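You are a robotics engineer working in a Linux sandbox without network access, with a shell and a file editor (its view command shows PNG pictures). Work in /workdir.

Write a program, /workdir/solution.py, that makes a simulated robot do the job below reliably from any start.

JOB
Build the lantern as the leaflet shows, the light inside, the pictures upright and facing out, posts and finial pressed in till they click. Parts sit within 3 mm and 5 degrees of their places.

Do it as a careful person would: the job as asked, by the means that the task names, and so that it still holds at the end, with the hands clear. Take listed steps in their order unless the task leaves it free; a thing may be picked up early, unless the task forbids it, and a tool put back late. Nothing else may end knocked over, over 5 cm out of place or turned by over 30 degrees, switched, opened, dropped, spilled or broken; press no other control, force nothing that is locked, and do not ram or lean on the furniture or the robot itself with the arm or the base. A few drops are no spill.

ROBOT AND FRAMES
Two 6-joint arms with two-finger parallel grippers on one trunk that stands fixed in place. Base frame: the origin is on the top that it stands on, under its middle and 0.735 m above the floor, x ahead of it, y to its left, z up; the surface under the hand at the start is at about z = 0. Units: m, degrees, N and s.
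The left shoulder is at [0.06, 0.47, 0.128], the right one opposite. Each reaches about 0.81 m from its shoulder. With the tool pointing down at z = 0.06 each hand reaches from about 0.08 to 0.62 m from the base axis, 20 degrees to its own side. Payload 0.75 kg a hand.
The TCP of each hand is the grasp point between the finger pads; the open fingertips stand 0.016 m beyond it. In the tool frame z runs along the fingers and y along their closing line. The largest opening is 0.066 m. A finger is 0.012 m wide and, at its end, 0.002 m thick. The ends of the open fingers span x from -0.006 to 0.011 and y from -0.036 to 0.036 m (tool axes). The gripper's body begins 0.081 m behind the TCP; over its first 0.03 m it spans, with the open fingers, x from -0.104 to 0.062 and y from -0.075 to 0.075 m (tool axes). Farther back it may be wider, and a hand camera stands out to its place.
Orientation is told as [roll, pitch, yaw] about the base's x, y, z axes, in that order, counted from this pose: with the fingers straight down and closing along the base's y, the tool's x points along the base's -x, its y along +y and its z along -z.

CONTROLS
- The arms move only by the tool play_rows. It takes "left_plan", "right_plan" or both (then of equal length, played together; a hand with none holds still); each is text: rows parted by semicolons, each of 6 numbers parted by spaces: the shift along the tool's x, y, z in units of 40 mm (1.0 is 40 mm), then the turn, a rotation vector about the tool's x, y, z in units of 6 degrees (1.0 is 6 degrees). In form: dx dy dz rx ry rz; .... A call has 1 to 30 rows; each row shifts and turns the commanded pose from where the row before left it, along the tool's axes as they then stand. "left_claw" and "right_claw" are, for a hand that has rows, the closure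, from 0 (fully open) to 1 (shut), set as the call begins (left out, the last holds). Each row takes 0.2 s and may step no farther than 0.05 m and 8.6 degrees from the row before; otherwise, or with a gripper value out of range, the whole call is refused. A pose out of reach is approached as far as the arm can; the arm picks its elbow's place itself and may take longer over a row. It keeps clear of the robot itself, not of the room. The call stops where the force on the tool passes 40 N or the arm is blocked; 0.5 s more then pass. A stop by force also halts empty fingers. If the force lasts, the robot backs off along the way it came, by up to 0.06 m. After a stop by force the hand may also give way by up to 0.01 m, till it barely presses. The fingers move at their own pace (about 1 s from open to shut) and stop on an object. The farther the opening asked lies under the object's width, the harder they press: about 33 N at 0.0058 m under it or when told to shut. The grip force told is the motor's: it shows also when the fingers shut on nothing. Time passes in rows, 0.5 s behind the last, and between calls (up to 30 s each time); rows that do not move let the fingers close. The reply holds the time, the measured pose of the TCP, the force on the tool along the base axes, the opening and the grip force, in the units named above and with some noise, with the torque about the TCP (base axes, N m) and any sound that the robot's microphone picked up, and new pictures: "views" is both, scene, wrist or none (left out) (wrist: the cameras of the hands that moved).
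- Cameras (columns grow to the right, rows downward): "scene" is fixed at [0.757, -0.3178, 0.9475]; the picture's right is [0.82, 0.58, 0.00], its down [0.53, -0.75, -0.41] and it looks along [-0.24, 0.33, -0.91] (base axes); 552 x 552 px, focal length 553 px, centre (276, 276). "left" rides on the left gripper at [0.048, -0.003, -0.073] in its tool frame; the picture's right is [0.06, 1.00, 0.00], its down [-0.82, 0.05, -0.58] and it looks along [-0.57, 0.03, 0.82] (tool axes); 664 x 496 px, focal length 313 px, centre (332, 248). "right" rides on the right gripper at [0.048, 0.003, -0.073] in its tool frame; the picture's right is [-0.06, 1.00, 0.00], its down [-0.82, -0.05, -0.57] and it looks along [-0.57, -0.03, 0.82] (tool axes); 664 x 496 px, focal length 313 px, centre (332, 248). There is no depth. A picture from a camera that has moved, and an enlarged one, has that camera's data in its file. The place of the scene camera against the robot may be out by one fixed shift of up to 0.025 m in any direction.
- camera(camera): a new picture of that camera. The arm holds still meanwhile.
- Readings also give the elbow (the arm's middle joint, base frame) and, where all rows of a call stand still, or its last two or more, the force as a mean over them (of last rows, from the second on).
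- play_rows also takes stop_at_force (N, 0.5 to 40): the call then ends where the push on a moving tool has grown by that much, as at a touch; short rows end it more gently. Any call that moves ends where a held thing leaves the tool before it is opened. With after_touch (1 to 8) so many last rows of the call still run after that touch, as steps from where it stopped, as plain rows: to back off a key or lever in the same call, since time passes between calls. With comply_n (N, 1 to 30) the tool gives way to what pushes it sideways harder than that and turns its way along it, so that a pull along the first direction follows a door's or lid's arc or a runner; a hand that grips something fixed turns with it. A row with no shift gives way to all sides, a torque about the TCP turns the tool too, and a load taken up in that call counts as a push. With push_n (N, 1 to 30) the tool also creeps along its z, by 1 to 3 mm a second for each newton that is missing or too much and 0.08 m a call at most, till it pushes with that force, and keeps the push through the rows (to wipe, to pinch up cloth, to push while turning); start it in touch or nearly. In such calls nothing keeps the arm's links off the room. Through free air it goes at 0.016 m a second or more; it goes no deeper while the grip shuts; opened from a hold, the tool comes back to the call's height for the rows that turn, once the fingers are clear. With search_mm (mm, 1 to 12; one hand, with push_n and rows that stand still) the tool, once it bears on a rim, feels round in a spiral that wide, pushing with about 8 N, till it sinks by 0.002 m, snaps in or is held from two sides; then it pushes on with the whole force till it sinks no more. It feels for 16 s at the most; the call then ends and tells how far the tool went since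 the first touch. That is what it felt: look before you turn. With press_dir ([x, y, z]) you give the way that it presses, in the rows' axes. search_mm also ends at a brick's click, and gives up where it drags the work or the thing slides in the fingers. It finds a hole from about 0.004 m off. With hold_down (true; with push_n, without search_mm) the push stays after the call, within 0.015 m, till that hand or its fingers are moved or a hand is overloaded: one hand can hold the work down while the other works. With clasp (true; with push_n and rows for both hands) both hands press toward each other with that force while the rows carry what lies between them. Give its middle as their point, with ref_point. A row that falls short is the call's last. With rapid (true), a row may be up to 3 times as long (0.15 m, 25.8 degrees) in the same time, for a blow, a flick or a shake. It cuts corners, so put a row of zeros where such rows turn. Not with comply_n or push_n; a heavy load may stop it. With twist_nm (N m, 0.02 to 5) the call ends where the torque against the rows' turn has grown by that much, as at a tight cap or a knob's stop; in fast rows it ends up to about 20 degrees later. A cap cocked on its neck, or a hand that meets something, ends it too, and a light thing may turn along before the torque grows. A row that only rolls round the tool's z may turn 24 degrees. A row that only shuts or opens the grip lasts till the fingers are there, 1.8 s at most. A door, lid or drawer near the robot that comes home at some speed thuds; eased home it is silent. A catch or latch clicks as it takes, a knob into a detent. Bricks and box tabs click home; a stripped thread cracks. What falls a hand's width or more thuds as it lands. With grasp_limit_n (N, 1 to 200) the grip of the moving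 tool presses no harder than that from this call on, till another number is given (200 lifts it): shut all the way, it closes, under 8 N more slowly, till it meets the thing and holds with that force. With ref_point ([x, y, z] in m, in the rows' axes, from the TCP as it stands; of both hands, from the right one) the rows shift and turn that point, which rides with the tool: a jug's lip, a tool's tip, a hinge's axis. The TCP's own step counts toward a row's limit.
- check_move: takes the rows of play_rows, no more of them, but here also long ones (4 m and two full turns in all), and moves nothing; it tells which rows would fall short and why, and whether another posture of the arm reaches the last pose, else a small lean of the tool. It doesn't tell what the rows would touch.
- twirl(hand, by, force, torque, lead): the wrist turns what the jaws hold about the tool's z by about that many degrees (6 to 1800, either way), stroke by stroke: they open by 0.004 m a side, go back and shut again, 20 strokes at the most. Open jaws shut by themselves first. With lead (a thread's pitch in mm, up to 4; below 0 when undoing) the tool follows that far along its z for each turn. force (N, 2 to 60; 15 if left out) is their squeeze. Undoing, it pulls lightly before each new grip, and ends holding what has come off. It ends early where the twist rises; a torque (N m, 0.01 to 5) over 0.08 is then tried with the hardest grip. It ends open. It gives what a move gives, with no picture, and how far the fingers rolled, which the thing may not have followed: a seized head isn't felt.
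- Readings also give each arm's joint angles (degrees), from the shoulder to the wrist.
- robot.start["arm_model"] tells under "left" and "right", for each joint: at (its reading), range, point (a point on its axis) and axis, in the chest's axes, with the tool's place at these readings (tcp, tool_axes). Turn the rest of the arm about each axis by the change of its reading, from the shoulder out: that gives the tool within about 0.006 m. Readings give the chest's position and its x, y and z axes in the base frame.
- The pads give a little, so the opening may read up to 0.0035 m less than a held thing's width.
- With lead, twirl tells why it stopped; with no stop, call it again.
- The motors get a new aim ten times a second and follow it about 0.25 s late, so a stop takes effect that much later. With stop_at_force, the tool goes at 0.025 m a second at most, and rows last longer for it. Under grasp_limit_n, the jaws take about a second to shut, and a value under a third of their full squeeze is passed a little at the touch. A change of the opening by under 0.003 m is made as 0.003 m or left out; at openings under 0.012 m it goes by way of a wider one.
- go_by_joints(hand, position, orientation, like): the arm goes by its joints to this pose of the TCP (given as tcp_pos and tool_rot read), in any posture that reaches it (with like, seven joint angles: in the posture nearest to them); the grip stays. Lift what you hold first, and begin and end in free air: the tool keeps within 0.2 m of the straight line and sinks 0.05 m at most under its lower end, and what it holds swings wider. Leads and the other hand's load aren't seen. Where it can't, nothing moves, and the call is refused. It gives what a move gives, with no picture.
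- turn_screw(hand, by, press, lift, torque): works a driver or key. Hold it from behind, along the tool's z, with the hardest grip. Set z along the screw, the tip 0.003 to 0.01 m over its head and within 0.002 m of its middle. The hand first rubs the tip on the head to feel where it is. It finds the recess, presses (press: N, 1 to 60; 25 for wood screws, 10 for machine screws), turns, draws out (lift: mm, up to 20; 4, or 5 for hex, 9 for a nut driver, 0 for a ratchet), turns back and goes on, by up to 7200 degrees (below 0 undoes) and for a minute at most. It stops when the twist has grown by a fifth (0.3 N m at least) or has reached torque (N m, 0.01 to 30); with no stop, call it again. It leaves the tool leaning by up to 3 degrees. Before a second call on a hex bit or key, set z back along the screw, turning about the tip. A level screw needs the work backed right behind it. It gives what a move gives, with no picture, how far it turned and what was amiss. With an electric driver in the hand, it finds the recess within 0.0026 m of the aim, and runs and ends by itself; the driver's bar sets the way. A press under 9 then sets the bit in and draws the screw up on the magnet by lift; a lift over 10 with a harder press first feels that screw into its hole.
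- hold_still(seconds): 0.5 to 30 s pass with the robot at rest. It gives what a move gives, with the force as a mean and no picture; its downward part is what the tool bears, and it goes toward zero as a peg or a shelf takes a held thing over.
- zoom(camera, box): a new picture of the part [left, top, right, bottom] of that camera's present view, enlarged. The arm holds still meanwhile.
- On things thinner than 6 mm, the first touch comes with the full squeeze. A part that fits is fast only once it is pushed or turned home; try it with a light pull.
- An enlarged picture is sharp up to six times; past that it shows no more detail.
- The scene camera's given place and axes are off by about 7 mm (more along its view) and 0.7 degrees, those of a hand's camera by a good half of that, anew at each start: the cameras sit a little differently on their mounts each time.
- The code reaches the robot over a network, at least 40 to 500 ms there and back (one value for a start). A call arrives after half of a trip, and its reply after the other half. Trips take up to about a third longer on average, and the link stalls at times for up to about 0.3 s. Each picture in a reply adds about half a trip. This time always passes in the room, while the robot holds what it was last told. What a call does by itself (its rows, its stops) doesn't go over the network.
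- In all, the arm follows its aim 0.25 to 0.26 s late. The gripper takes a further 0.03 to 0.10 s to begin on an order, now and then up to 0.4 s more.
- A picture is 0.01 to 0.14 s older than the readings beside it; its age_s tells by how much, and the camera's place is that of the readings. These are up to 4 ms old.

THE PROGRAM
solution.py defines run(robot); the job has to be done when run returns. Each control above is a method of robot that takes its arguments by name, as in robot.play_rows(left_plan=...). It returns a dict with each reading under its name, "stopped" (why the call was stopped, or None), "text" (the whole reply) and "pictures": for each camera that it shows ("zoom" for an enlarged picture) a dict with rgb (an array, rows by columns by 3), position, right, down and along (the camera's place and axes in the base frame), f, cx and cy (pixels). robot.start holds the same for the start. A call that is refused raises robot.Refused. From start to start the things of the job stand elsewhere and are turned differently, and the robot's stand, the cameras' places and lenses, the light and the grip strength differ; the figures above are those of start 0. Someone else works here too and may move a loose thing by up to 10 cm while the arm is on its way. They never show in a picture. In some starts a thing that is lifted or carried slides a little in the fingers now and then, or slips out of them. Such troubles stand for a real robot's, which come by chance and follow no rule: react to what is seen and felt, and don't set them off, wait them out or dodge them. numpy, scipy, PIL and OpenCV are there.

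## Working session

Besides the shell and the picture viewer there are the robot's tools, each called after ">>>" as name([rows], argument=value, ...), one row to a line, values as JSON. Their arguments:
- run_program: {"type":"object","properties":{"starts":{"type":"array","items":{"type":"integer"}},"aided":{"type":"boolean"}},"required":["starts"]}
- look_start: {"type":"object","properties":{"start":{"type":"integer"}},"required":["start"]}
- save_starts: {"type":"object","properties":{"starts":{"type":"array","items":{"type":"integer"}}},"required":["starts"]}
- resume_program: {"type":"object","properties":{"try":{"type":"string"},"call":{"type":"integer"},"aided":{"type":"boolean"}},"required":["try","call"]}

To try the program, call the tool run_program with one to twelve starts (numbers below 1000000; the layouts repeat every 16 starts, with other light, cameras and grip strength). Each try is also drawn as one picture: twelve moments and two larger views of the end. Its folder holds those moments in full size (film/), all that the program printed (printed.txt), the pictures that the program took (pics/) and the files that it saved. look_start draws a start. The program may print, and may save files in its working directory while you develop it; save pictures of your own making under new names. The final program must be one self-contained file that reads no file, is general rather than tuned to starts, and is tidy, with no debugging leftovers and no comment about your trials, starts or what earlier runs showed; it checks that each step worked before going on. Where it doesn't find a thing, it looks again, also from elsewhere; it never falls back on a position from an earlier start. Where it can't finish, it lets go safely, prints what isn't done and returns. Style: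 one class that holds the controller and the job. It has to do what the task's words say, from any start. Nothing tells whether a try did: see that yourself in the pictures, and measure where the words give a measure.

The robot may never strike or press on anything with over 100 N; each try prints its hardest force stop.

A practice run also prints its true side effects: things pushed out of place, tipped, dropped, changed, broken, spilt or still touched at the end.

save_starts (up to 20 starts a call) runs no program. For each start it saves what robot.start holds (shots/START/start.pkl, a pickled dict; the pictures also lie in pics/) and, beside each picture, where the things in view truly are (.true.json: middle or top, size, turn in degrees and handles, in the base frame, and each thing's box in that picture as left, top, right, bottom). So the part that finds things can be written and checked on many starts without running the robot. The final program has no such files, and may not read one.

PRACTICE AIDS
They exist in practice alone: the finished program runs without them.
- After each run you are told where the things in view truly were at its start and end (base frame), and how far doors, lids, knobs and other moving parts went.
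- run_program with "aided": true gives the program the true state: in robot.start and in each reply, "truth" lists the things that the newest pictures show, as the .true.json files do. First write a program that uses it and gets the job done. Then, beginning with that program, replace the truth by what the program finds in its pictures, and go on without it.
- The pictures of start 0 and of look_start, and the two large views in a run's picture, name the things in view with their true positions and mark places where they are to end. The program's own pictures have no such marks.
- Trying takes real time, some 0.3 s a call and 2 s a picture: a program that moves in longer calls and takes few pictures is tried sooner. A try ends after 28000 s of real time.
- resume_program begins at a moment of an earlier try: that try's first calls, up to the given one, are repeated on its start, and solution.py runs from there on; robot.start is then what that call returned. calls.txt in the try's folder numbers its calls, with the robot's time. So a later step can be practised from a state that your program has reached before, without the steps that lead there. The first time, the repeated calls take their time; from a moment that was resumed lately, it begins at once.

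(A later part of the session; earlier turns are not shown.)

```bash
cd /workdir && cat src/d_vision.py src/e_arm.py
```

```text
# ---------------------------------------------------------------- fitting models to pictures

NEAR = 0.01
# A thing is there if this share of its outline is found; with fewer edge samples than HIDDEN it cannot be told.
FOUND, HIDDEN = 0.55, 12
#                 green hole white grey black board wood gold other
BRIGHTNESS = np.array([3, 0, 7, 6, 1, 3, 5, 4, 3])


def hues(rgb):
    """How green, golden and wood-coloured each colour is, from 0 to 1."""
    r, g, b = rgb[..., 0], rgb[..., 1], rgb[..., 2]
    green = np.clip(((g - np.maximum(r, b)) / (g + 12) - 0.08) / 0.1, 0, 1)
    warm = (r - b) / (r + 12)
    return green, np.clip((warm - 0.5) / 0.14, 0, 1), np.clip((warm - 0.24) / 0.1, 0, 1)


def view_of(picture, camera):
    rgb = cv2.GaussianBlur(picture["rgb"].astype(np.float32), (0, 0), 0.8)
    return SimpleNamespace(camera=camera, rgb=rgb, f=picture["f"], size=rgb.shape[1::-1],
                           centre=np.array([picture["cx"], picture["cy"]]) - 0.5)


def pixels(view, local):
    return view.centre + view.f * local[..., :2] / np.maximum(local[..., 2:], NEAR / 2)


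def project(view, points):
    return pixels(view, apply(inverse(world(view.camera)), points))


def frustum(view):
    """Planes (a, b, c, d) in the camera's frame that are positive inside the picture."""
    (cx, cy), (w, h), f = view.centre, view.size, view.f
    return np.array([(0, 0, 1, -NEAR), (f, 0, cx + 2, 0), (-f, 0, w + 1 - cx, 0),
                     (0, f, cy + 2, 0), (0, -f, h + 1 - cy, 0)])


def clipped(loop, planes):
    for plane in planes:
        level = loop @ plane[:3] + plane[3]
        if len(loop) == 0 or level.min() >= 0:
            continue
        kept = []
        for i in range(len(loop)):
            if (level[i - 1] < 0) != (level[i] < 0):
                kept.append(loop[i - 1] + (loop[i] - loop[i - 1]) * level[i - 1] / (level[i - 1] - level[i]))
            if level[i] >= 0:
                kept.append(loop[i])
        loop = np.array(kept).reshape(-1, 3)
    return loop


def render(view, bodies):
    """Which face of which body each pixel shows. The last face stands for the background."""
    w, h = view.size
    nearness = np.zeros((h, w), np.float32)
    shown = np.full((h, w), -1, np.int32)
    us = ((np.arange(w) - view.centre[0]) / view.f).astype(np.float32)
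    vs = ((np.arange(h) - view.centre[1]) / view.f).astype(np.float32)[:, None]
    eye, bounds = inverse(world(view.camera)), frustum(view)
    table, seen = [], []
    for number, body in enumerate(bodies):
        mesh, at = body.mesh, eye @ world(body)
        corners = apply(at, mesh.corners)
        outside = corners @ bounds[:, :3].T + bounds[:, 3] < 0
        if outside.all(axis=0).any():
            continue
        normals = mesh.normals @ at[:3, :3].T
        offsets = (normals * apply(at, mesh.anchors)).sum(axis=1)
        seen.append((number, corners, offsets < 0))
        spots, astray = pixels(view, corners), outside.any(axis=1)
        for face in np.flatnonzero(offsets < -1e-6):
            ids = mesh.loops[face]
            if astray[ids[0]].any():
                if outside[ids[0]].all(axis=0).any():
                    continue
                loops = [pixels(view, clipped(corners[i], bounds)) for i in ids]
                loops = [loop for loop in loops if len(loop) > 2]
                if not loops:
                    continue
            else:
                loops = [spots[i] for i in ids]
            x0, y0 = np.maximum(loops[0].min(axis=0), 0).astype(int)
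            x1, y1 = np.minimum(loops[0].max(axis=0) + 2, (w, h)).astype(int)
            if x1 <= x0 or y1 <= y0:
                continue
            mask = np.zeros((y1 - y0, x1 - x0), np.uint8)
            cv2.fillPoly(mask, [((loop - (x0, y0)) * 16).astype(np.int32) for loop in loops], 1, shift=4)
            plane = (normals[face] / offsets[face]).astype(np.float32)
            near = plane[0] * us[x0:x1] + plane[2] + plane[1] * vs[y0:y1]
            near = np.minimum(near, 1 / max(corners[ids[0], 2].min(), NEAR))
            front = (mask > 0) & (near > nearness[y0:y1, x0:x1])
            nearness[y0:y1, x0:x1][front] = near[front]
            shown[y0:y1, x0:x1][front] = len(table)
            table.append((number, mesh.tones[face], *plane))
    table = np.array(table + [(-1, OTHER, 0, 0, 1e-3)])
    return SimpleNamespace(face=shown, body=table[:, 0].astype(int), tone=table[:, 1].astype(int),
                           plane=table[:, 2:], seen=seen)


def edge_samples(view, bodies, gap=7):
    """Points on the model edges that should show, with the tones on their two sides."""
    drawn, bounds, parts = render(view, bodies), frustum(view), []
    for number, corners, front in drawn.seen:
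        mesh = bodies[number].mesh
        if not bodies[number].tracked:
            continue
        facing = front[mesh.pairs].sum(axis=1)
        ids = np.flatnonzero((facing == 1) | ((facing == 2) & mesh.sharp))
        a, b = corners[mesh.edges[ids, 0]], corners[mesh.edges[ids, 1]]
        la, lb = (c @ bounds[:, :3].T + bounds[:, 3] for c in (a, b))
        cut = la / np.where(la == lb, 1, la - lb)
        t0, t1 = np.where(la < 0, cut, 0).max(axis=1), np.where(lb < 0, cut, 1).min(axis=1)
        inside = (t1 > t0) & ~((la < 0) & (lb < 0)).any(axis=1)
        ids, a, b, t0, t1 = (v[inside] for v in (ids, a, b, t0, t1))
        first, last = a + (b - a) * t0[:, None], a + (b - a) * t1[:, None]
        run = pixels(view, last) - pixels(view, first)
        length = np.linalg.norm(run, axis=1)
        count = np.where(length > 1.5, np.clip(np.round(length / gap), 1, 40), 0).astype(int)
        of = np.repeat(np.arange(len(ids)), count)
        share = (np.arange(len(of)) - np.repeat(np.cumsum(count) - count, count) + 0.5) / count[of]
        share = share * first[of, 2] / (share * first[of, 2] + (1 - share) * last[of, 2])
        parts.append((np.full(len(of), number), ids[of], t0[of] + share * (t1 - t0)[of],
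                      first[of] + share[:, None] * (last - first)[of],
                      run[of][:, ::-1] * (1, -1) / length[of, None], np.minimum(length / gap, 1)[of]))
    if not parts:
        return None
    body, edge, share, local, normal, weight = (np.concatenate(v) for v in zip(*parts))
    spot = pixels(view, local)
    keep = ((spot > 4) & (spot < np.array(view.size) - 5)).all(axis=1)

    def face_at(offset):
        u, v = np.clip(np.round(spot + offset * normal), 0, np.array(view.size) - 1).astype(int).T
        return drawn.face[v, u]

    faces = np.c_[face_at(-2), face_at(2)]
    owner, tone, planes = drawn.body[faces], drawn.tone[faces], drawn.plane[faces]
    depth = local[:, 2:] / np.maximum((planes * local[:, None]).sum(axis=2), 1e-6)
    own = owner == body[:, None]
    ahead = local[:, 2:] - depth
    keep &= own.any(axis=1) & (ahead < np.where(own, 4 * MM, 1.5 * MM)).all(axis=1)
    keep &= (own & (np.abs(ahead) < 4 * MM)).any(axis=1)
    bend = (planes[:, 0] * planes[:, 1]).sum(axis=1) / np.linalg.norm(planes, axis=2).prod(axis=1)
    alike = tone[:, 0] == tone[:, 1]
    keep &= ~alike | (bend < 0.85) | (np.abs(ahead).max(axis=1) > 5 * MM)
    keep &= ~(alike & np.isin(tone[:, 0], (HOLE, BLACK, GOLD, WOOD)))
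    masked = np.array([not b.tracked and b.masks for b in bodies] + [False])
    for offset in (-7, 7):
        near = face_at(offset)
        keep &= ~(masked[drawn.body[near]] & ((drawn.plane[near] * local).sum(axis=1) > 1))
    if not keep.any():
        return None
    point = apply(world(view.camera), local)
    for number in np.unique(body):
        point[body == number] = apply(inverse(world(bodies[number])), point[body == number])
    return SimpleNamespace(view=view, bodies=bodies, body=body[keep], edge=edge[keep], share=share[keep],
                           point=point[keep], spot=spot[keep], normal=normal[keep], tone=tone[keep],
                           weight=(weight * np.where(alike, 0.4, 1))[keep], scale=view.f / local[keep, 2])


def scan(found, reach):
    """Scores, along each sample's normal, how much the picture looks like its edge."""
    steps = np.arange(-reach - 3, reach + 4, dtype=np.float32)
    along = found.normal[:, ::-1] * (1, -1)
    colour = 0
    for side in (-1.5, 0, 1.5):
        grid = ((found.spot + side * along)[:, None] + steps[:, None] * found.normal[:, None]).astype(np.float32)
        colour = colour + cv2.remap(found.view.rgb, grid[..., 0], grid[..., 1], cv2.INTER_LINEAR,
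                                    borderMode=cv2.BORDER_REPLICATE) / 3
    slope = np.linalg.norm(colour[:, 2:] - colour[:, :-2], axis=2)
    low, mid, high = slope[:, 1:-3], slope[:, 2:-2], slope[:, 3:-1]
    peak = (mid >= low) & (mid > high)
    found.offset = steps[3:-3] + np.where(peak, (high - low) / np.maximum(2 * (2 * mid - low - high), 1e-6), 0)
    green, gold, wood = hues(colour)
    light, plain = colour.mean(axis=2), (1 - green) * (1 - wood)
    dark = np.clip((75 - light) / 25, 0, 1)
    match = np.stack([np.maximum(green, np.clip((22 - light) / 10, 0, 1)), np.clip((110 - light) / 25, 0, 1),
                      np.maximum(plain, 0.5 * (1 - green) * (1 - gold)), plain,
                      np.maximum(plain * np.clip((125 - light) / 25, 0, 1), dark * (1 - green)), plain,
                      np.maximum(wood * (1 - 0.6 * gold), 0.3 * plain), np.maximum(gold, 0.5 * wood), 1 + 0 * plain])
    rows = np.arange(len(light))
    (a, b), before, after = found.tone.T, slice(None, -6), slice(6, None)
    score = peak * mid / (mid + 0.12 * light[:, 3:-3] + 4) * (mid > 3.5)
    score = score * match[a, rows, before] * match[b, rows, after]
    for this, other, part in ((a, b, before), (b, a, after)):
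        vague = (this == OTHER) & np.isin(other, (GREEN, GOLD))
        score[vague] *= 1 - 0.8 * match[other, rows, part][vague]
    rise = (BRIGHTNESS[b] - BRIGHTNESS[a]) * ((found.tone != OTHER).all(axis=1) | (found.tone == BLACK).any(axis=1))
    coloured = np.isin(found.tone, (GREEN, GOLD, WOOD)).any(axis=1) & ~(found.tone == HOLE).any(axis=1)
    wrong = (light[:, after] - light[:, before]) * rise[:, None] < 0
    score = score * np.where(wrong & ~coloured[:, None], np.where((found.tone == WHITE).any(axis=1), 0.5, 0.1)[:, None], 1)
    found.score = score.astype(np.float32)
    return found


def linearised(found, free):
    """How far each sample has moved along its normal, and how the free frames would move it."""
    view, points = found.view, np.empty_like(found.point)
    signs = np.zeros((len(points), len(free)))
    for number in np.unique(found.body):
        body, mine = found.bodies[number], found.body == number
        points[mine] = apply(world(body), found.point[mine])
        signs[mine] = [int(rides_on(body, item)) - int(rides_on(view.camera, item)) for item in free]
    camera = world(view.camera)
    local = apply(inverse(camera), points)
    moved = ((pixels(view, local) - found.spot) * found.normal).sum(axis=1)
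    pull = np.c_[found.normal, -(found.normal * local[:, :2]).sum(axis=1) / local[:, 2]]
    pull = (pull * view.f / local[:, 2:]) @ camera[:3, :3].T
    columns = []
    for k, item in enumerate(free):
        axes = np.eye(3) if item.parent is None else world(item.parent)[:3, :3]
        lever = np.cross(points - world(item)[:3, 3], pull)
        columns.append(signs[:, k:k + 1] * np.c_[pull @ axes, lever @ axes])
    return moved, np.hstack(columns)


def coarse(views, bodies, item, cov, seed=0, most=110):
    """Searches the uncertain range of one frame for the pose at which most edges agree."""
    root, dice, tables = np.linalg.cholesky(cov), np.random.default_rng(seed), []
    for view in views:
        found = edge_samples(view, bodies, gap=10)
        if found is None:
            continue
        rates = linearised(found, [item])[1] @ root
        sway = np.linalg.norm(rates, axis=1)
        use = (sway > 1e-6) & ((found.tone[:, 0] != found.tone[:, 1]) | (found.tone[:, 0] == WHITE))
        if use.any():
            reach = int(np.clip(3 * np.percentile(sway[use], 90), 8, most))
            score = np.pad(scan(found, reach).score[use], ((0, 0), (most - reach + 12,) * 2))
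            tables.append((rates[use], score * found.weight[use, None], np.maximum(found.scale[use] * MM / 4, 1)))
    if not tables:
        return
    rates, score, coarseness = (np.concatenate(v) for v in zip(*tables))
    pick = dice.permutation(len(rates))[:500]
    rates, score = rates[pick].astype(np.float32), score[pick]
    sway, rows = np.sqrt((rates ** 2).sum(axis=1).mean()), np.arange(len(pick))[:, None]
    best, size, count = np.zeros((1, 6)), 1.3, 4000
    while True:
        blur = max(1.5, 0.22 * sway * size)
        soft = np.zeros_like(score)
        for width, share in ((blur * 1.6, 0.35), (blur, 0.35), (blur * 0.5, 0.3)):
            soft += share * ndimage.maximum_filter1d(score, 2 * int(width) + 1, axis=1)
        tries = np.vstack([best, best[dice.integers(len(best), size=count)] + size * dice.normal(size=(count, 6))])
        columns = np.clip(rates @ tries.T.astype(np.float32) + most + 12.5, 0, score.shape[1] - 1).astype(np.int16)
        merit = soft[rows, columns].sum(axis=0)
        merit = merit / max(merit.max(), 1e-6) - 0.003 * (tries ** 2).sum(axis=1)
        best = tries[np.argsort(-merit)[:25]]
        if blur <= 1.5:
            break
        size, count = size * 0.5, 2000
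    item.at = nudged(item.at, root @ best[0])


def fit(views, bodies, priors, reaches=(12, 6)):
    """Moves the frames in priors, a list of (frame, expected pose, covariance), onto the pictures."""
    free = [item for item, _, _ in priors]
    stiff = np.zeros((6 * len(free),) * 2)
    for k, (_, _, cov) in enumerate(priors):
        stiff[6 * k:6 * k + 6, 6 * k:6 * k + 6] = np.linalg.inv(cov)
    normal, scans = stiff, []
    for reach in reaches:
        scans = [scan(s, reach + 2) for s in (edge_samples(view, bodies) for view in views) if s is not None]
        for width in np.geomspace(reach / 2, max(1.0, reach / 6), 6):
            normal = stiff.copy()
            pull = stiff @ np.concatenate([step_between(item.at, mean) for item, mean, _ in priors])
            for found in scans:
                moved, rates = linearised(found, free)
                slack = np.hypot(width, 0.15 * MM * found.scale)
                miss = found.offset - moved[:, None]
                merit = found.score / (1 + (miss / slack[:, None]) ** 2) ** 2
                rows, best = np.arange(len(miss)), merit.argmax(axis=1)
                found.miss, found.merit = miss[rows, best], merit[rows, best]
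                found.hit = (found.score[rows, best] > 0.12) & (np.abs(found.miss) < np.hypot(1.6, 0.45 * MM * found.scale))
                weight = found.weight * found.merit / (1 + (0.3 * MM * found.scale) ** 2)
                normal += rates.T @ (rates * weight[:, None])
                pull += rates.T @ (weight * found.miss)
            for item, step in zip(free, np.linalg.solve(normal, pull).reshape(-1, 6)):
                item.at = nudged(item.at, step)
    return SimpleNamespace(scans=scans, free=free, cov=np.linalg.inv(normal))


def support(result, wanted, view=None):
    """The share of the wanted bodies' outline that the pictures bear out, and its length."""
    hits = total = 0.0
    for found in result.scans:
        if view is None or found.view is view:
            mine = np.array([any(b is w for w in wanted) for b in found.bodies])[found.body]
            mine &= found.tone[:, 0] != found.tone[:, 1]
            hits += found.weight[mine & found.hit].sum()
            total += found.weight[mine].sum()
    return hits / max(total, 1e-6), total


def evidence(share, length):
    """About the log odds that something is where a fit has it, from its support."""
    return 0.4 * length * (share - FOUND)


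def glance(views, bodies, item, wanted):
    """The support for the wanted bodies about where they are; nothing is moved."""
    expected = item.at
    result = fit(views, bodies, [(item, expected, spread(1, 1))])
    item.at = expected
    return support(result, wanted)


def widening(cov):
    return [cov, 3 * cov, 6 * cov]


def lock_on(views, bodies, item, wanted, ranges, enough=0.8):
    """Searches ever wider ranges, given as covariances, for one frame till the views bear the wanted bodies out."""
    expected, tries = item.at, []
    for (level, cov), afresh in itertools.product(enumerate(ranges), (True, False)):
        item.at = expected if afresh else max(tries, key=FIRST)[2]
        coarse(views, bodies, item, cov if afresh else cov / 2, seed=len(tries))
        share, length = support(fit(views, bodies, [(item, expected, 2 * cov)], (8,)), wanted)
        off = step_between(expected, item.at)
        tries.append((evidence(share, length) - 2 * level - off @ np.linalg.solve(cov, off) / 2, share, item.at, cov))
        if share > enough and length > 15:
            break
    _, share, item.at, item.cov = max(tries, key=FIRST)
    return share


# ---------------------------------------------------------------- the arm

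UPPER, CRANK, FORE, HAND = np.hypot(0.3, 0.06), np.arctan2(0.06, 0.3), 0.3, 0.2
LOWEST = np.array([-100, -60, 27, -140, 18, -168]) * DEG
HIGHEST = np.array([100, 67, 150, 140, 121, 168]) * DEG
LEVER = np.array([0.6, 0.6, 0.45, 0.22, 0.22, 0.1])
STIFFNESS = np.array([43, 265, 227, 78, 37, 10.4])
FRICTION = np.array([0.25, 0.7, 0.45, 0.15, 0.17, 0.28]) * DEG
RUN_UP = np.array([0.45, 0.4, 0.6, 1.0, 1.0, 1.0]) * DEG


def chain(shoulder, q):
    """The tool's pose, and a point and the direction of each joint's axis."""
    swing = about_z(q[0])
    fore = swing @ about_y(q[1] + q[2])
    elbow = shoulder + UPPER * swing @ about_y(q[1] + CRANK)[:, 2]
    wrist = elbow + FORE * fore[:, 2]
    rolled = fore @ about_z(q[3])
    rot = rolled @ about_y(q[4]) @ about_z(q[5])
    points = np.array([shoulder, shoulder, elbow, wrist, wrist, wrist])
    axes = np.array([Z, swing[:, 1], swing[:, 1], fore[:, 2], rolled[:, 1], rot[:, 2]])
    return pose(wrist + HAND * rot[:, 2], rot), points, axes


def jacobian(shoulder, q):
    tool, points, axes = chain(shoulder, q)
    return np.c_[np.cross(axes, tool[:3, 3] - points), axes].T


def joints_for(shoulder, tool, near=None):
    """Joint angles for a tool pose, elbow up; beyond reach the arm is simply stretched."""
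    wrist = tool[:3, 3] - HAND * tool[:3, 2] - shoulder
    bend = np.arccos(np.clip((wrist @ wrist - UPPER ** 2 - FORE ** 2) / (2 * UPPER * FORE), -1, 1))
    lean = np.arctan2(np.hypot(*wrist[:2]), wrist[2]) - np.arctan2(FORE * np.sin(bend), UPPER + FORE * np.cos(bend))
    swing = np.arctan2(wrist[1], wrist[0])
    m = (about_z(swing) @ about_y(lean + bend)).T @ tool[:3, :3]
    q = np.array([swing, lean - CRANK, bend + CRANK, np.arctan2(m[1, 2], m[0, 2]),
                  np.arccos(np.clip(m[2, 2], -1, 1)), np.arctan2(m[2, 1], -m[2, 0])])
    return q if near is None else near + (q - near + np.pi) % (2 * np.pi) - np.pi


def in_range(q, margin=0.0):
    return bool((q > LOWEST + margin).all() and (q < HIGHEST - margin).all())


def weight_levers(shoulder, q):
    """The moment of the arm's own weight about each joint, in N m."""
    tool, points, axes = chain(shoulder, q)
    places = np.array([(points[1] + points[2]) / 2, (points[2] + points[3]) / 2,
                       apply(tool, (-0.01, 0, -0.12))])
    loads = np.array([0.72, 0.62, 0.52])[:, None] * -9.8 * Z
    borne = (0, 0, 1, 2, 2, 2)
    return np.array([axes[j] @ np.cross(places[borne[j]:] - points[j], loads[borne[j]:]).sum(axis=0)
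                     for j in range(6)])


def row_text(poses):
    rows = []
    for a, b in zip(poses, poses[1:]):
        step = inverse(a) @ b
        rows.append(" ".join("%.5f" % v for v in np.r_[step[:3, 3] / 0.04, turn_vector(step[:3, :3]) / (6 * DEG)]))
    return ";".join(rows)




def arm_balls(shoulder, q, balls):
    """The hand's balls and some along the two links, in the world."""
    tool, points, _ = chain(shoulder, q)
    shares = np.linspace(0, 1, 6)[1:, None]
    links = np.vstack([points[1] + shares * (points[2] - points[1]), points[2] + shares * (points[3] - points[2])])
    return np.vstack([placed(tool, balls), np.c_[links, np.full(len(links), 0.037)]])


def span(a, b):
    """About how far the hand goes between two sets of joint angles."""
    return np.linalg.norm((b - a) * LEVER)


# ---------------------------------------------------------------- learning an arm's errors

def nearness(a, b, width):
    return np.exp(-0.5 * cdist(a * LEVER, b * LEVER, "sqeuclidean") / width ** 2)


def posture(shoulder, q, mileage):
    """The ways in which the true tool pose may differ from the read one: everywhere, nearby, by play."""
    rates, whole = jacobian(shoulder, q), np.eye(6)
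    whole[:3, 3:] = np.cross(np.eye(3), chain(shoulder, q)[0][:3, 3] - shoulder)
    return SimpleNamespace(
        q=q, mileage=mileage,
        everywhere=np.c_[whole @ np.sqrt(spread(12, 0.7)), rates * 1.5 * DEG,
                         rates * weight_levers(shoulder, q) * 0.2 * DEG],
        nearby=np.c_[rates * 0.6 * DEG, np.sqrt(spread(1.5, 0.3))],
        play=np.c_[rates * 0.1 * DEG, np.sqrt(spread(0.3, 0.05))])


def stacked(postures):
    return SimpleNamespace(**{key: np.vstack([getattr(p, key) for p in postures]) for key in vars(postures[0])})


def kinship(a, b):
    """Covariance between the reading errors at two stacks of postures."""
    each = np.ones((6, 6))
    return (a.everywhere @ b.everywhere.T + a.nearby @ b.nearby.T * np.kron(nearness(a.q, b.q, 0.15), each)
            + a.play @ b.play.T * np.kron(np.exp(-np.abs(a.mileage - b.mileage.T) / 0.01), each))


def error_model(sights):
    """Regression over sights: (posture, error seen there, its covariance)."""
    postures, errors, noises = zip(*sights)
    postures = stacked(postures)
    weights = np.linalg.inv(kinship(postures, postures) + block_diag(*noises))
    return SimpleNamespace(postures=postures, weights=weights, gains=weights @ np.concatenate(errors))


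def reading_error(model, at):
    """The step from the read tool pose to the true one, and its covariance."""
    at = stacked([at])
    if model is None:
        return np.zeros(6), kinship(at, at)
    kin = kinship(at, model.postures)
    return kin @ model.gains, kinship(at, at) - kin @ model.weights @ kin.T


def leads(shoulder, seen, qs, sides):
    """How far each joint's aim has to lead its angle, at rest after moving to these sides.

    seen holds earlier (angles, sides, leads); a side of 0 marks a joint that told nothing.
    """
    count = len(seen)
    angles = np.array([s[0] for s in seen] + list(qs))
    signs = np.array([s[1] for s in seen] + list(sides))
    sag = np.array([weight_levers(shoulder, q) for q in angles]) / STIFFNESS
    result = signs * FRICTION - sag
    close, closest = (nearness(angles, angles[:count], width) for width in (0.15, 0.015))
    for j in range(6):
        use = np.flatnonzero(signs[:count, j])
        if len(use):
            side, load = signs[:, j], sag[:, j] / DEG
            terms = np.c_[0.3 + 0 * side, 0.4 * load, 0.25 * side, 0.2 * side * np.abs(load)]
            alike = np.outer(side, side[use])
            kin = (terms @ terms[use].T + close[:, use] * (0.12 ** 2 + 0.08 ** 2 * alike)
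                   + closest[:, use] * 0.08 ** 2 * (1 + alike))
            missed = np.array([seen[k][2][j] for k in use]) - result[use, j]
            result[count:, j] += kin[count:] @ np.linalg.solve(kin[use] + 0.1 ** 2 * np.eye(len(use)), missed)
    return result[count:]


def eased(count):
    """Shares of a way that starts and ends slowly, in steps of at most 1 / count."""
    steps = np.r_[0.3, 0.7, np.ones(max(int(np.ceil(count - 2.1)), 0)), 0.7, 0.3, 0.1]
    return np.cumsum(steps) / steps.sum()


def strain(q):
    """How awkward a posture is."""
    bend, wrist = (q[2] - CRANK) / DEG, q[4] / DEG
    return (max(50 - bend, 0) / 20) ** 2 + (max(45 - wrist, 0) / 20) ** 2 + (max(abs(q[3]) / DEG - 70, 0) / 40) ** 2
```

```bash
cd /workdir && cat zdev.py zexp.py dev.py; cat ev.sh show.sh fin.py off.py; cat src/b_mesh.py
```

```text
# ================= development hooks (not part of the final program) =================
import os, pickle, time, builtins, traceback
exec(open('/workdir/dev.py').read())
_LOG = open('log.txt', 'w'); _N = [0]; _T0 = time.time(); _SELF = [None]; _CALLS = [0]
def log(*a):
    _LOG.write('[%d t%.0f] ' % (_CALLS[0], _SELF[0].state.get('time_s', 0) if _SELF[0] else 0) + ' '.join(str(x) for x in a) + '\n'); _LOG.flush()
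def print(*a):
    log('PRINT', *a); builtins.print(*a)
def p6(d): return '(%.1f %.1f %.1f | %.1f %.1f %.1f)' % (*(d[:3] / MM), *(d[3:] / DEG))
def ppose(T): return '[%.1f %.1f %.1f | z %.2f %.2f %.2f y %.2f %.2f %.2f]' % (*(T[:3, 3] / MM), *T[:3, 2], *T[:3, 1])
def short(x):
    if isinstance(x, SimpleNamespace): return getattr(x, 'name', 'ns')
    if isinstance(x, np.ndarray) and x.shape == (4, 4): return ppose(x)
    if isinstance(x, (list, tuple)): return '[' + ','.join(short(v) for v in x[:4]) + ']'
    if isinstance(x, float): return '%.4g' % x
    if isinstance(x, np.ndarray): return str((x * 1000).round(1)) if x.size < 7 else 'arr'
    return str(x)
B = LanternBuilder
def wrap(name, after=None):
    f = getattr(B, name, None)
    if f is None: return
    def g(self, *a, **k):
        _SELF[0] = self
        if after is None: log('>', name, *[short(x) for x in a], *['%s=%s' % (n, short(v)) for n, v in k.items()])
        pre = {id(x): x.at.copy() for x in [m.tool for m in self.arms] + [self.scene] + self.things}
        r = f(self, *a, **k)
        if after: after(self, r, pre, *a, **k)
        elif r is not None: log('<', name, short(r))
        return r
    setattr(B, name, g)
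def save_ov(r, tag):
    os.makedirs('ov', exist_ok=True); _N[0] += 1
    for k in range(len(r.scans)):
        cv2.imwrite('ov/%03d_%d_%s_%s.jpg' % (_N[0], k, r.scans[k].view.camera.name, tag), overlay(r, k), [cv2.IMWRITE_JPEG_QUALITY, 85])
    return _N[0]
def a_measure(self, r, pre, views, *a, **k):
    n = save_ov(r, 'm')
    log('measure #%d' % n, ' '.join('%s:%.2f/%d' % (v.camera.name, *support(r, self.things, v)) for v in views), 'lantern %.2f/%d' % support(r, self.family(self.base)))
    for f in r.free:
        d = step_between(pre.get(id(f), f.at), f.at)
        if np.abs(d).max() > 1e-5 and (f is not self.scene or np.abs(d).max() > 1e-3):
            log('    ', f.name, 'moved', p6(d), 'sd', p6(np.sqrt(np.diag(f.cov))), *(['sup %.2f/%d' % support(r, [f]), ppose(world(f))] if f.mesh else []))
def a_call(self, r, pre, control, **k):
    _CALLS[0] += 1
    extra = {n: v for n, v in r.items() if n not in self.robot.start and n not in ('pictures', 'taken') and 'mean force' not in n and 'joints allow' not in n and 'of its own' not in n and 'stops so far' not in n}
    if r.get('stopped') or extra or 'reach' in r['text']: log('CALL', control, r.get('stopped'), extra, [l for l in r['text'].split('\n') if 'reach' in l])
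def a_drive(self, r, pre, arm, path, *a, **k):
    log('  drive', arm.name, len(path), 'rows; miss deg', ((arm.q - path[-1]) / DEG).round(2), 'mm', ((chain(arm.shoulder, arm.q)[0] - chain(arm.shoulder, path[-1])[0])[:3, 3] / MM).round(1), 'q', (arm.q / DEG).round(0), 'F', arm.force)
def a_settle(self, r, pre, arm, tool, point=PINCH, *a, **k):
    log('  settled', arm.name, p6(step_between(tool @ pose(point), arm.tool.at @ pose(point))))
def a_recognise(self, r, pre, part, place, views):
    q = fit(views, [b for b in self.bodies() if not rides_on(b, part)] + self.family(part), [(part, part.at, spread(.01, .01))], (6,))
    log('recognise #%d' % save_ov(q, part.name), part.name, len(views), place.round(3), '%.2f' % r, ppose(world(part)))
def a_claw(self, r, pre, arm, gap, **k): log('  claw', arm.name, '%.1f -> %.1f' % (gap / MM, arm.gap / MM), self.state[arm.name + '_finger_force'])
for _n, _a in dict(measure=a_measure, call=a_call, drive=a_drive, recognise=a_recognise, claw=a_claw).items(): wrap(_n, _a)
exec(open('/workdir/zexp.py').read())
def checkpoint(self, tag):
    os.makedirs('ck', exist_ok=True)
    pickle.dump(({**{k: v for k, v in vars(self).items() if k != 'robot'}, 'state': {k: v for k, v in self.state.items() if k != 'pictures'}}, _N[0]), open('ck/%d.pkl' % _CALLS[0], 'wb')); log('CHECKPOINT', tag, _CALLS[0])
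def run(robot):
    self = B.__new__(B) if RESUME else B(robot); _SELF[0] = self
    try:
        if RESUME:
            self.robot = robot; self.state = dict(robot.start); log('resumed', list(robot.start))
            state, _N[0] = pickle.load(open('/workdir/runs/%s/ck/%d.pkl' % RESUME, 'rb')); vars(self).update(state); self.state.update(robot.start); _CALLS[0] = RESUME[1]; self.sense()
        main(self)
    except Exception:
        log(traceback.format_exc()); print(traceback.format_exc().strip().split('\n')[-1])
    pickle.dump([(a.shoulder, a.sights, a.rests) for a in self.arms], open('arms.pkl', 'wb'))
    print('real %.0f s, cpu %.0f s' % (time.time() - _T0, time.process_time()))
RESUME=None
for _n in 'travel watch spot study glide land press take reach_for let_go hand_over lay_down carry enter press_home recover set_aside keep_in_reach'.split(): wrap(_n)
import sys
_inst=B.install
def _install(self,part,seat):
    checkpoint(self,part.name); log('=========== INSTALL',part.name,short(seat)); return _inst(self,part,seat)
B.install=_install
_off=B.off_seat
def _off_seat(self,part,seat):
    r=_off(self,part,seat); who=sys._getframe(1).f_code.co_name
    if who=='gauge': who=sys._getframe(2).f_code.co_name
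    log('   '+dict(enter='MISS',set_in='IN',slide_in='IN',inspect='SEATED').get(who,who),p6(r)); return r
B.off_seat=_off_seat
_gl=glance
def glance(views,bodies,item,wanted):
    r=_gl(views,bodies,item,wanted)
    if sys._getframe(1).f_code.co_name=='in_place' or r[1]<HIDDEN: log('glance',item.name,'%.2f/%d'%r)
    return r
_lk=lock_on
def lock_on(views,bodies,item,wanted,ranges,enough=0.8):
    r=_lk(views,bodies,item,wanted,ranges,enough); lv=[k for k,c in enumerate(ranges) if c is item.cov][0]
    if lv: log('   WIDE',item.name,lv,'%.2f'%r)
    return r
def a_face(self,r,pre,panel): log('FACE',ppose(panel.at))
wrap('face_panel',a_face)
def a_plan(self,r,pre,part,seat):
    if sys._getframe(2).f_code.co_name in('fetch','keep_in_reach'): log('  plan',part.name,r and '%s %.1f %s'%(r.arm.name,r.cost,'' if r.then is None else 'relay'))
wrap('plan',a_plan)
def main(self): self.build()
import numpy as np, cv2
def overlay(res, k=0, scale=1):
    f=res.scans[k]; im=np.clip(f.view.rgb,0,255).astype(np.uint8)[...,::-1].copy()
    im=cv2.resize(im,None,fx=scale,fy=scale,interpolation=cv2.INTER_CUBIC)
    pts=np.empty_like(f.point)
    for n in np.unique(f.body): pts[f.body==n]=apply(world(f.bodies[n]),f.point[f.body==n])
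    sp=project(f.view,pts)
    for s,h,t in zip(sp,f.hit,f.tone):
        cv2.circle(im,tuple((((s+.5)*scale-.5)*16).astype(int).tolist()),18,(255,255,0) if h else ((0,0,255) if t[0]!=t[1] else (255,0,255)),-1,cv2.LINE_AA,4)
    return im
def grid(ims,cols,out,sc=1):
    H=max(i.shape[0] for i in ims); W=max(i.shape[1] for i in ims); rows=(len(ims)+cols-1)//cols
    M=np.zeros((H*rows,W*cols,3),np.uint8)
    for k,i in enumerate(ims): M[k//cols*H:k//cols*H+i.shape[0],k%cols*W:k%cols*W+i.shape[1]]=i
    cv2.imwrite(out,cv2.resize(M,None,fx=sc,fy=sc,interpolation=cv2.INTER_AREA))
def campose(p): 
    R=np.c_[p['right'],p['down'],p['along']]; u,_,vt=np.linalg.svd(R); return pose(p['position'],u@vt)
np.set_printoptions(precision=2,suppress=True,linewidth=170)
#!/bin/bash
# ev.sh RUN : key events
grep -E "INSTALL|MISS|IN \(|SEATED|heard|Setback|CALL|PRINT" /workdir/runs/$1/log.txt | grep -v "None {'stops so far" | sed 's/ | z .*//; s/=========== //' | cut -c1-${2:-150}
show () 
{ 
    grep -v "drive\|^\[[0-9]* t[0-9]*\]      \(left\|right\|scene\|base\) moved" runs/$1/log.txt | awk -v a=$2 -v b=$3 '{n=substr($1,2)+0} n>=a && n<=b' | cut -c1-${4:-185}
}
import re,glob,sys
for f in sorted(sum((glob.glob('runs/%s_start*/log.txt'%r) for r in sys.argv[1:]),[])):
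    L=open(f).read().split('\n'); k=[i for i,l in enumerate(L) if 'INSTALL finial' in l]
    if not k: continue
    out=[]; last=''; n0=0
    for l in L[k[0]:]:
        m=re.match(r'\[(\d+) ',l)
        if not m: continue
        n=int(m[1])
        m=re.search(r'> (?:land|glide) (\w+) \[[^|]*\| z ([^y]*) y',l)
        if m: last=m[1][0]+' z('+m[2]+')'
        if '> press' in l and 'press_home' not in l and '[2]' not in l and '[6]' not in l: out.append('| '+last); n0=n
        if 'heard' in l: out.append('%s@%d'%(re.search(r"heard': '(\w+)",l)[1],n-n0))
        if 'passed its limit' in l: out.append('STOP@%d'%(n-n0))
        m=re.search(r'(SEATED|IN) .*\(\S+ \S+ (\S+) \|',l)
        if m: out.append(m[1][0]+m[2])
    print(f[5:16],*out)
import glob,pickle,json,time,sys
open('/tmp/all.py','w').write(''.join(open(f).read() for f in sorted(glob.glob('/workdir/src/*.py')))); exec(compile(open('/tmp/all.py').read(),'/tmp/all.py','exec'))
exec(open('/workdir/dev.py').read())
def log(*a): pass
def p6(d): return '(%.1f %.1f %.1f | %.1f %.1f %.1f)' % (*(d[:3] / MM), *(d[3:] / DEG))
def ppose(T): return '[%.1f %.1f %.1f | z %.2f %.2f %.2f y %.2f %.2f %.2f]' % (*(T[:3, 3] / MM), *T[:3, 2], *T[:3, 1])
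def fake(n):
    S=pickle.load(open('/workdir/shots/%d/start.pkl'%n,'rb')); self=LanternBuilder(SimpleNamespace(start=S))
    T={}
    for f in glob.glob('/workdir/shots/%d/pics/*.true.json'%n):
        for t in json.load(open(f))['things']: T[t['name']]=t
    T.setdefault('lantern base',dict(centre=[.47,-.02,0])); self.board.at=pose((*T['lantern base']['centre'][:2],BOARD_TOP)); self.things=self.kit+[self.leaflet]
    if 'leaflet' in T: self.leaflet.at=inverse(self.board.at)@pose((*T['leaflet']['centre'][:2],0),about_z((T['leaflet']['yaw']-90)*DEG))@pose(X*.0955,about_y(-27.5*DEG))
    t=T['lantern roof']; self.roof.at=pose(t['centre'],about_z(t['yaw']*DEG))@pose(-Z*.019)
    t=T['light puck']; self.puck.at=pose(t['centre'],about_y(t['tilt']*DEG))@pose(-Z*.017)
    t=T.get('finial',dict(centre=[.5,.1,.02],yaw=0,tilt=90)); self.finial.at=pose(t['centre'],about_z((t['yaw']+90)*DEG)@about_y(t['tilt']*DEG))@pose(-Z*.009)
    self.things+=[self.roof,self.puck,self.finial]
    for p in (self.roof,self.puck,self.finial): p.at=inverse(self.board.at)@p.at
    for a in self.arms: put(self,a,self.parking(a))
    return self
def put(self,a,T):
    self.state[a.name+'_tcp_pos']=T[:3,3]; self.state[a.name+'_tool_rot']=Rotation.from_matrix(T[:3,:3]@DOWN).as_euler('xyz',degrees=True); self.sense()
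def ck(run,call):
    self=LanternBuilder.__new__(LanternBuilder); vars(self).update(pickle.load(open('/workdir/runs/%s/ck/%d.pkl'%(run,call),'rb'))[0]); return self
# ---------------------------------------------------------------- solid models (mm)

GREEN, HOLE, WHITE, GREY, BLACK, BOARD, WOOD, GOLD, OTHER = range(9)


def ring(points, z, at=(0, 0)):
    points = np.asarray(points, float)
    return np.c_[points + at, np.full(len(points), float(z))]


def circle(radius, sides=24):
    angle = np.arange(sides) * 2 * np.pi / sides
    return radius * np.c_[np.cos(angle), np.sin(angle)]


def oblong(half_x, half_y=None, corner=0.0):
    half = np.array([half_x, half_x if half_y is None else half_y])
    signs = np.array([(1, 1), (-1, 1), (-1, -1), (1, -1)])
    if not corner:
        return signs * half
    arc = circle(corner, 16)
    return np.array([signs[k] * (half - corner) + arc[(4 * k + i) % 16]
                     for k in range(4) for i in range(5)])


def walls(rings, tone):
    """Faces between rings; rising rings face outward, sinking ones line a pit."""
    return [(tone, [np.array([a[i - 1], a[i], b[i], b[i - 1]])])
            for a, b in zip(rings, rings[1:]) for i in range(len(a))]


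def solid(rings, tone, pits=()):
    top = [rings[-1]] + [pit[0] for pit in pits]
    return walls(rings, tone) + [(tone, top), (tone, [rings[0][::-1]])]


def pit(rings, tone):
    """A chamfered mouth in green, then a shaft with a floor."""
    return walls(rings[:2], GREEN) + walls(rings[1:], tone) + [(tone, [rings[-1]])]


def lathe(profile, tone, sides=24, pits=()):
    return solid([ring(circle(r, sides), z) for r, z in profile], tone, pits)


def block(low, high, tone):
    low, high = np.array(low, float), np.array(high, float)
    outline = oblong(*(high - low)[:2] / 2)
    return solid([ring(outline, z, (low + high)[:2] / 2) for z in (low[2], high[2])], tone)


def mesh_of(faces):
    """Indexes the faces' corners and finds each edge with the faces on its two sides."""
    index, corners, loops, normals, sides = {}, [], [], [], {}
    for number, (_, face) in enumerate(faces):
        loops.append([])
        for loop in face:
            ids = []
            for point in loop:
                key = tuple(np.round(point, 4))
                if key not in index:
                    index[key] = len(corners)
                    corners.append(point)
                ids.append(index[key])
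            loops[-1].append(np.array(ids))
            for a, b in zip(ids, ids[1:] + ids[:1]):
                if a != b:
                    sides.setdefault((min(a, b), max(a, b)), []).append(number)
        normals.append(unit(np.cross(face[0], np.roll(face[0], -1, axis=0)).sum(axis=0)))
    corners, normals = np.array(corners) * MM, np.array(normals)
    pairs = np.array([(f[0], f[-1]) for f in sides.values()])
    bend = (normals[pairs[:, 0]] * normals[pairs[:, 1]]).sum(axis=1)
    return SimpleNamespace(
        corners=corners, loops=loops, normals=normals, tones=np.array([f[0] for f in faces]),
        anchors=corners[[loop[0][0] for loop in loops]], edges=np.array(list(sides)), pairs=pairs,
        sharp=(bend < np.cos(33 * DEG)) | (pairs[:, 0] == pairs[:, 1]))
```

```bash
cd /workdir && python3 fin.py 025 026; ./ev.sh 026_start35 | tail -40; . ./show.sh; show 026_start35 576 700 200 | tail -70
```

```text
025_start17 I1.0 | r z(0.47 0.15 -0.87) snap@3 S-0.0
025_start18 I1.3 | l z(0.98 -0.12 -0.16) snap@3 S-0.1
025_start20 I1.1 | r z(0.24 0.42 -0.88) S1.1 | r z(0.39 0.31 -0.87) snap@3 S-0.2
025_start23 I2.0 | l z(-0.01 -0.94 -0.34) snap@4 S-0.0
025_start24 I1.4 | r z(0.47 0.13 -0.87) snap@3 S-0.1
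025_start25 I1.2 | r z(0.60 0.17 -0.78) snap@3 S-0.0
025_start26 I1.3 | r z(0.76 0.01 -0.65) snap@2 S-0.0
025_start28 I1.2 | r z(0.16 0.61 -0.77) snap@4 S0.1
025_start29 I1.1 | l z(-0.22 -0.95 0.22) snap@1 S0.0
025_start30
026_start17 I1.1 | r z(0.07 0.49 -0.87) S1.4 | r z(0.18 0.08 -0.98) snap@3 S0.7
026_start27 I1.6 | l z(0.50 -0.42 -0.76) snap@2 S-0.1
026_start29 I1.2 | l z(-0.11 -0.99 0.02) S1.0 | r z(0.30 0.19 -0.93) snap@2 S-0.0
026_start30 I1.0 | l z(0.81 -0.33 -0.49) snap@2 S-0.1
026_start31 I2.6 | l z(-0.22 -0.97 0.10) STOP@5 S1.1 | r z(0.21 0.28 -0.94) snap@3 S-0.1
026_start32 I1.2 | l z(0.82 -0.29 -0.49) snap@3 S-0.1
026_start34 I1.1 | l z(0.91 -0.22 -0.34) snap@3 S-0.2
026_start35 I2.1 | l z(0.01 -0.88 -0.48) S1.8 | r z(0.51 0.14 -0.85) STOP@5 S0.6 | r z(0.20 0.30 -0.93) snap@5 pop@6 S0.4
026_start36 I1.6 | r z(0.39 0.30 -0.87) snap@1 S0.4
026_start37 I1.0 | l z(0.86 -0.37 -0.34) snap@2 S-0.1
026_start38 I1.1 | l z(-0.33 -0.88 -0.35) snap@2 S-0.2
026_start39 I1.1 | l z(0.03 -0.94 -0.34) S1.2
[342 t521]    IN (-0.5 -0.1 69.0 | -2.4 0.1 -0.0)
[350 t533]    SEATED (0.3 0.1 1.6 | 0.1 1.0 0.1)
[353 t533] INSTALL panel [-0.0 -38.0 0.0
[356 t545] PRINT Setback: the base is not where it was.
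[369 t569] INSTALL panel [-0.0 -38.0 0.0
[415 t649]    MISS (0.7 -0.6 -0.0 | 0.0 -0.1 -0.2)
[419 t653]    MISS (-0.1 -0.4 0.1 | -0.1 0.0 -0.3)
[423 t660]    IN (0.1 0.2 68.7 | 2.2 -0.1 0.7)
[431 t672]    SEATED (0.0 0.0 0.5 | -0.2 0.0 -0.1)
[434 t672] INSTALL panel [38.0 0.0 0.0
[437 t681] PRINT Setback: the panel is not where it was.
[442 t695] INSTALL panel [38.0 0.0 0.0
[465 t732]    MISS (-0.7 3.1 0.2 | 0.1 0.0 -1.3)
[469 t737]    MISS (-0.5 -0.1 -0.9 | 0.1 -0.3 -0.5)
[473 t744]    IN (-0.4 -0.8 68.9 | -1.9 -0.2 -0.7)
[481 t756]    SEATED (-0.3 -0.3 -0.1 | -0.1 0.2 -0.1)
[484 t756] INSTALL panel [0.0 38.0 0.0
[507 t804]    MISS (0.7 0.7 -1.7 | -0.0 -0.0 0.1)
[511 t808]    MISS (0.1 -0.2 -1.7 | -0.2 -0.2 -0.1)
[515 t815]    IN (-0.2 0.2 66.9 | -2.2 0.1 0.1)
[523 t826]    SEATED (-0.1 -0.1 -0.1 | 0.0 -0.0 -0.3)
[529 t826] INSTALL roof [0.0 0.0 80.0
[554 t876]    MISS (-1.1 -0.1 0.5 | 0.1 -0.1 -0.0)
[558 t881]    MISS (-0.5 -0.6 -2.2 | 0.3 0.3 -0.1)
[562 t886]    MISS (-0.0 -0.3 -0.9 | -0.2 -0.1 0.1)
[568 t894]    IN (-0.6 0.1 0.7 | 0.5 0.2 -0.3)
[574 t900]    SEATED (-0.4 0.1 0.1 | 0.8 -0.2 -0.2)
[576 t900] INSTALL finial [0.0 0.0 118.0
[601 t947]    MISS (-0.7 1.0 -4.2 | -0.5 0.7 0.3)
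[605 t951]    MISS (0.8 -1.5 1.1 | 0.0 -0.1 -0.1)
[609 t956]    MISS (0.4 -0.4 1.3 | 0.2 0.0 -0.5)
[615 t964]    IN (-0.1 0.3 2.1 | 0.1 -0.5 0.1)
[629 t981]    SEATED (-0.2 0.2 1.8 | -0.9 0.0 -0.0)
[645 t1017] CALL play_rows stopped in row 3 (right hand): the force on the tool passed its limit at 48 N (the readings are from after the stop); the c
[653 t1023]    SEATED (-0.1 -0.1 0.6 | 0.4 -0.1 -0.0)
[668 t1054] CALL play_rows None {'heard': 'snap'} []
[669 t1055] CALL play_rows None {'heard': 'pop'} []
[675 t1059]    SEATED (0.1 -0.0 0.4 | 0.4 -0.0 -0.0)
[692 t1077] PRINT The lantern is built.
[692 t1077] PRINT real 1760 s, cpu 192 s
[615 t964] measure #126 left:0.94/176 right:0.84/180 scene:0.97/285 lantern 0.94/325
[615 t964]      finial moved (-0.0 0.1 -0.1 | 0.0 -0.2 0.0) sd (0.1 0.2 0.2 | 0.3 0.7 0.6) sup 0.84/92 [464.6 -71.6 149.5 | z -0.02 0.01 1.00 y 0.99 -0.13 0.03]
[615 t964]    IN (-0.1 0.3 2.1 | 0.1 -0.5 0.1)
[615 t964] > press left range(12, 37, 4)
[623 t977] > let_go left base
[625 t979]   claw left 30.0 -> 30.4 0.0
[625 t979] > glide left [463.0 -22.5 176.7 | z -0.00 -0.88 -0.47 y -1.00 0.01 -0.01]
[629 t981] measure #127 left:0.93/231 right:0.83/202 scene:0.96/331 lantern 0.93/513
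[629 t981]      finial moved (0.2 0.1 1.8 | 0.1 0.9 -0.0) sd (0.2 0.1 0.2 | 0.6 0.7 0.0) sup 0.90/114 [463.2 -70.5 149.2 | z -0.01 -0.00 1.00 y 0.99 -0.13 0.01]
[629 t981]    SEATED (-0.2 0.2 1.8 | -0.9 0.0 -0.0)
[629 t981] > press_home finial
[629 t981] > reach_for right finial [3.5 -8.3 17.6 | z -0.19 0.46 -0.87 y 0.92 0.38 -0.00]
[629 t981] > travel left [359.7 470.0 257.9 | z 0.00 0.00 -1.00 y 0.00 1.00 0.00]
[630 t992] > travel right [434.8 -78.1 201.2 | z 0.49 0.13 -0.86 y 0.25 -0.97 -0.00] right_claw=0.4848
[634 t1002] measure #128 right:0.88/407 scene:0.94/304 lantern 0.98/339
[634 t1002]      finial moved (-0.3 -0.0 -0.4 | 0.6 -1.2 -0.0) sd (0.4 0.2 0.9 | 1.0 0.9 0.0) sup 0.97/38 [463.2 -70.4 148.8 | z -0.03 -0.01 1.00 y 0.99 -0.14 0.03]
[634 t1002] > glide right [447.1 -74.8 178.2 | z 0.51 0.14 -0.85 y 0.25 -0.97 -0.01]
[637 t1005] measure #129 right:0.86/390 scene:0.95/284 lantern 0.98/332
[637 t1005]      finial moved (0.0 0.0 -0.1 | 0.0 -0.1 -0.0) sd (0.2 0.2 0.5 | 0.8 0.7 0.0) sup 0.93/43 [463.3 -70.4 148.7 | z -0.03 -0.01 1.00 y 0.99 -0.14 0.03]
[637 t1005] > glide right [454.1 -73.0 166.0 | z 0.51 0.14 -0.85 y 0.25 -0.97 -0.01]
[640 t1010]   claw right 0.0 -> 16.2 32.9
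[640 t1010] > press right [10,20,28,34]
[645 t1017] CALL play_rows stopped in row 3 (right hand): the force on the tool passed its limit at 48 N (the readings are from after the stop); the commanded pose is now the measured one {'stopped in
[647 t1019] > let_go right base
[649 t1021]   claw right 30.0 -> 30.4 0.0
[649 t1021] > glide right [432.3 -78.4 196.6 | z 0.51 0.13 -0.85 y 0.26 -0.97 0.01]
[653 t1023] measure #130 left:0.97/90 right:0.88/387 scene:0.95/301 lantern 0.98/345
[653 t1023]      finial moved (-0.1 0.2 0.6 | -0.1 -0.4 -0.0) sd (0.3 0.2 0.8 | 0.9 0.8 0.0) sup 0.91/39 [462.4 -71.7 148.0 | z -0.03 0.00 1.00 y 0.99 -0.13 0.03]
[653 t1023]    SEATED (-0.1 -0.1 0.6 | 0.4 -0.1 -0.0)
[653 t1023] > press_home finial
[653 t1023] > reach_for right finial [6.8 -2.8 19.1 | z -0.32 0.13 -0.94 y 0.38 0.92 -0.00]
[653 t1023] > travel right [450.0 -89.8 204.3 | z 0.20 0.29 -0.93 y 0.86 -0.50 0.03] right_claw=0.4848
[657 t1039] measure #131 right:0.94/244 scene:0.96/286 lantern 0.99/336
[657 t1039]      finial moved (-0.1 0.0 -0.3 | 0.4 -0.3 0.0) sd (0.4 0.3 1.0 | 1.0 0.9 0.0) sup 0.95/40 [462.3 -71.7 147.7 | z -0.04 -0.00 1.00 y 0.99 -0.13 0.04]
[657 t1039] > glide right [455.1 -82.3 179.7 | z 0.21 0.30 -0.93 y 0.86 -0.50 0.03]
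[660 t1042] measure #132 right:0.91/247 scene:0.94/267 lantern 0.98/331
[660 t1042]      finial moved (0.1 0.0 0.0 | -0.0 0.3 0.0) sd (0.3 0.2 0.6 | 0.8 0.7 0.0) sup 0.91/43 [462.4 -71.6 147.7 | z -0.03 -0.00 1.00 y 0.99 -0.13 0.03]
[660 t1042] > glide right [458.0 -78.1 166.6 | z 0.20 0.30 -0.93 y 0.86 -0.50 0.03]
[663 t1047]   claw right 0.0 -> 16.2 33.0
[663 t1047] > press right [10,20,28,34]
[668 t1054] CALL play_rows None {'heard': 'snap'} []
[669 t1055] CALL play_rows None {'heard': 'pop'} []
[669 t1055] > let_go right base
[671 t1057]   claw right 30.0 -> 30.4 0.0
[671 t1057] > glide right [449.2 -92.4 201.6 | z 0.18 0.29 -0.94 y 0.86 -0.51 0.01]
[675 t1059]    WIDE base 1 0.82
[675 t1059] measure #133 left:0.95/94 right:0.90/239 scene:0.97/284 lantern 1.00/333
[675 t1059]      finial moved (-0.1 -0.1 0.4 | -0.1 -0.4 -0.0) sd (0.4 0.3 1.0 | 0.9 0.8 0.0) sup 1.00/37 [461.1 -73.6 147.9 | z -0.03 -0.00 1.00 y 0.99 -0.13 0.03]
[675 t1059]    SEATED (0.1 -0.0 0.4 | 0.4 -0.0 -0.0)
[675 t1059] > recover
[675 t1059] > travel left [359.7 470.0 257.9 | z 0.00 0.00 -1.00 y 0.00 1.00 0.00]
[676 t1063] > travel right [360.1 -470.0 257.9 | z 0.00 0.00 -1.00 y 0.00 1.00 0.00]
[677 t1070] > travel left [359.7 470.0 257.9 | z 0.00 0.00 -1.00 y 0.00 1.00 0.00]
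[678 t1072] > recover
[678 t1072] > travel left [359.7 470.0 257.9 | z 0.00 0.00 -1.00 y 0.00 1.00 0.00]
[679 t1074] > travel right [360.1 -470.0 257.9 | z 0.00 0.00 -1.00 y 0.00 1.00 0.00]
[680 t1075] > travel right [360.1 -470.0 257.9 | z 0.00 0.00 -1.00 y 0.00 1.00 0.00]
[682 t1077] glance puck 0.00/0
[683 t1077] glance post 0.87/8
[684 t1077] glance post 1.00/2
[685 t1077] glance post 0.77/8
[686 t1077] glance post 1.00/2
[687 t1077] glance panel 0.00/0
[688 t1077] glance panel 0.00/0
[689 t1077] glance panel 0.00/0
[690 t1077] glance panel 1.00/25
[691 t1077] glance roof 1.00/121
[692 t1077] glance finial 0.97/29
[692 t1077] PRINT The lantern is built.
[692 t1077] PRINT real 1760 s, cpu 192 s
```

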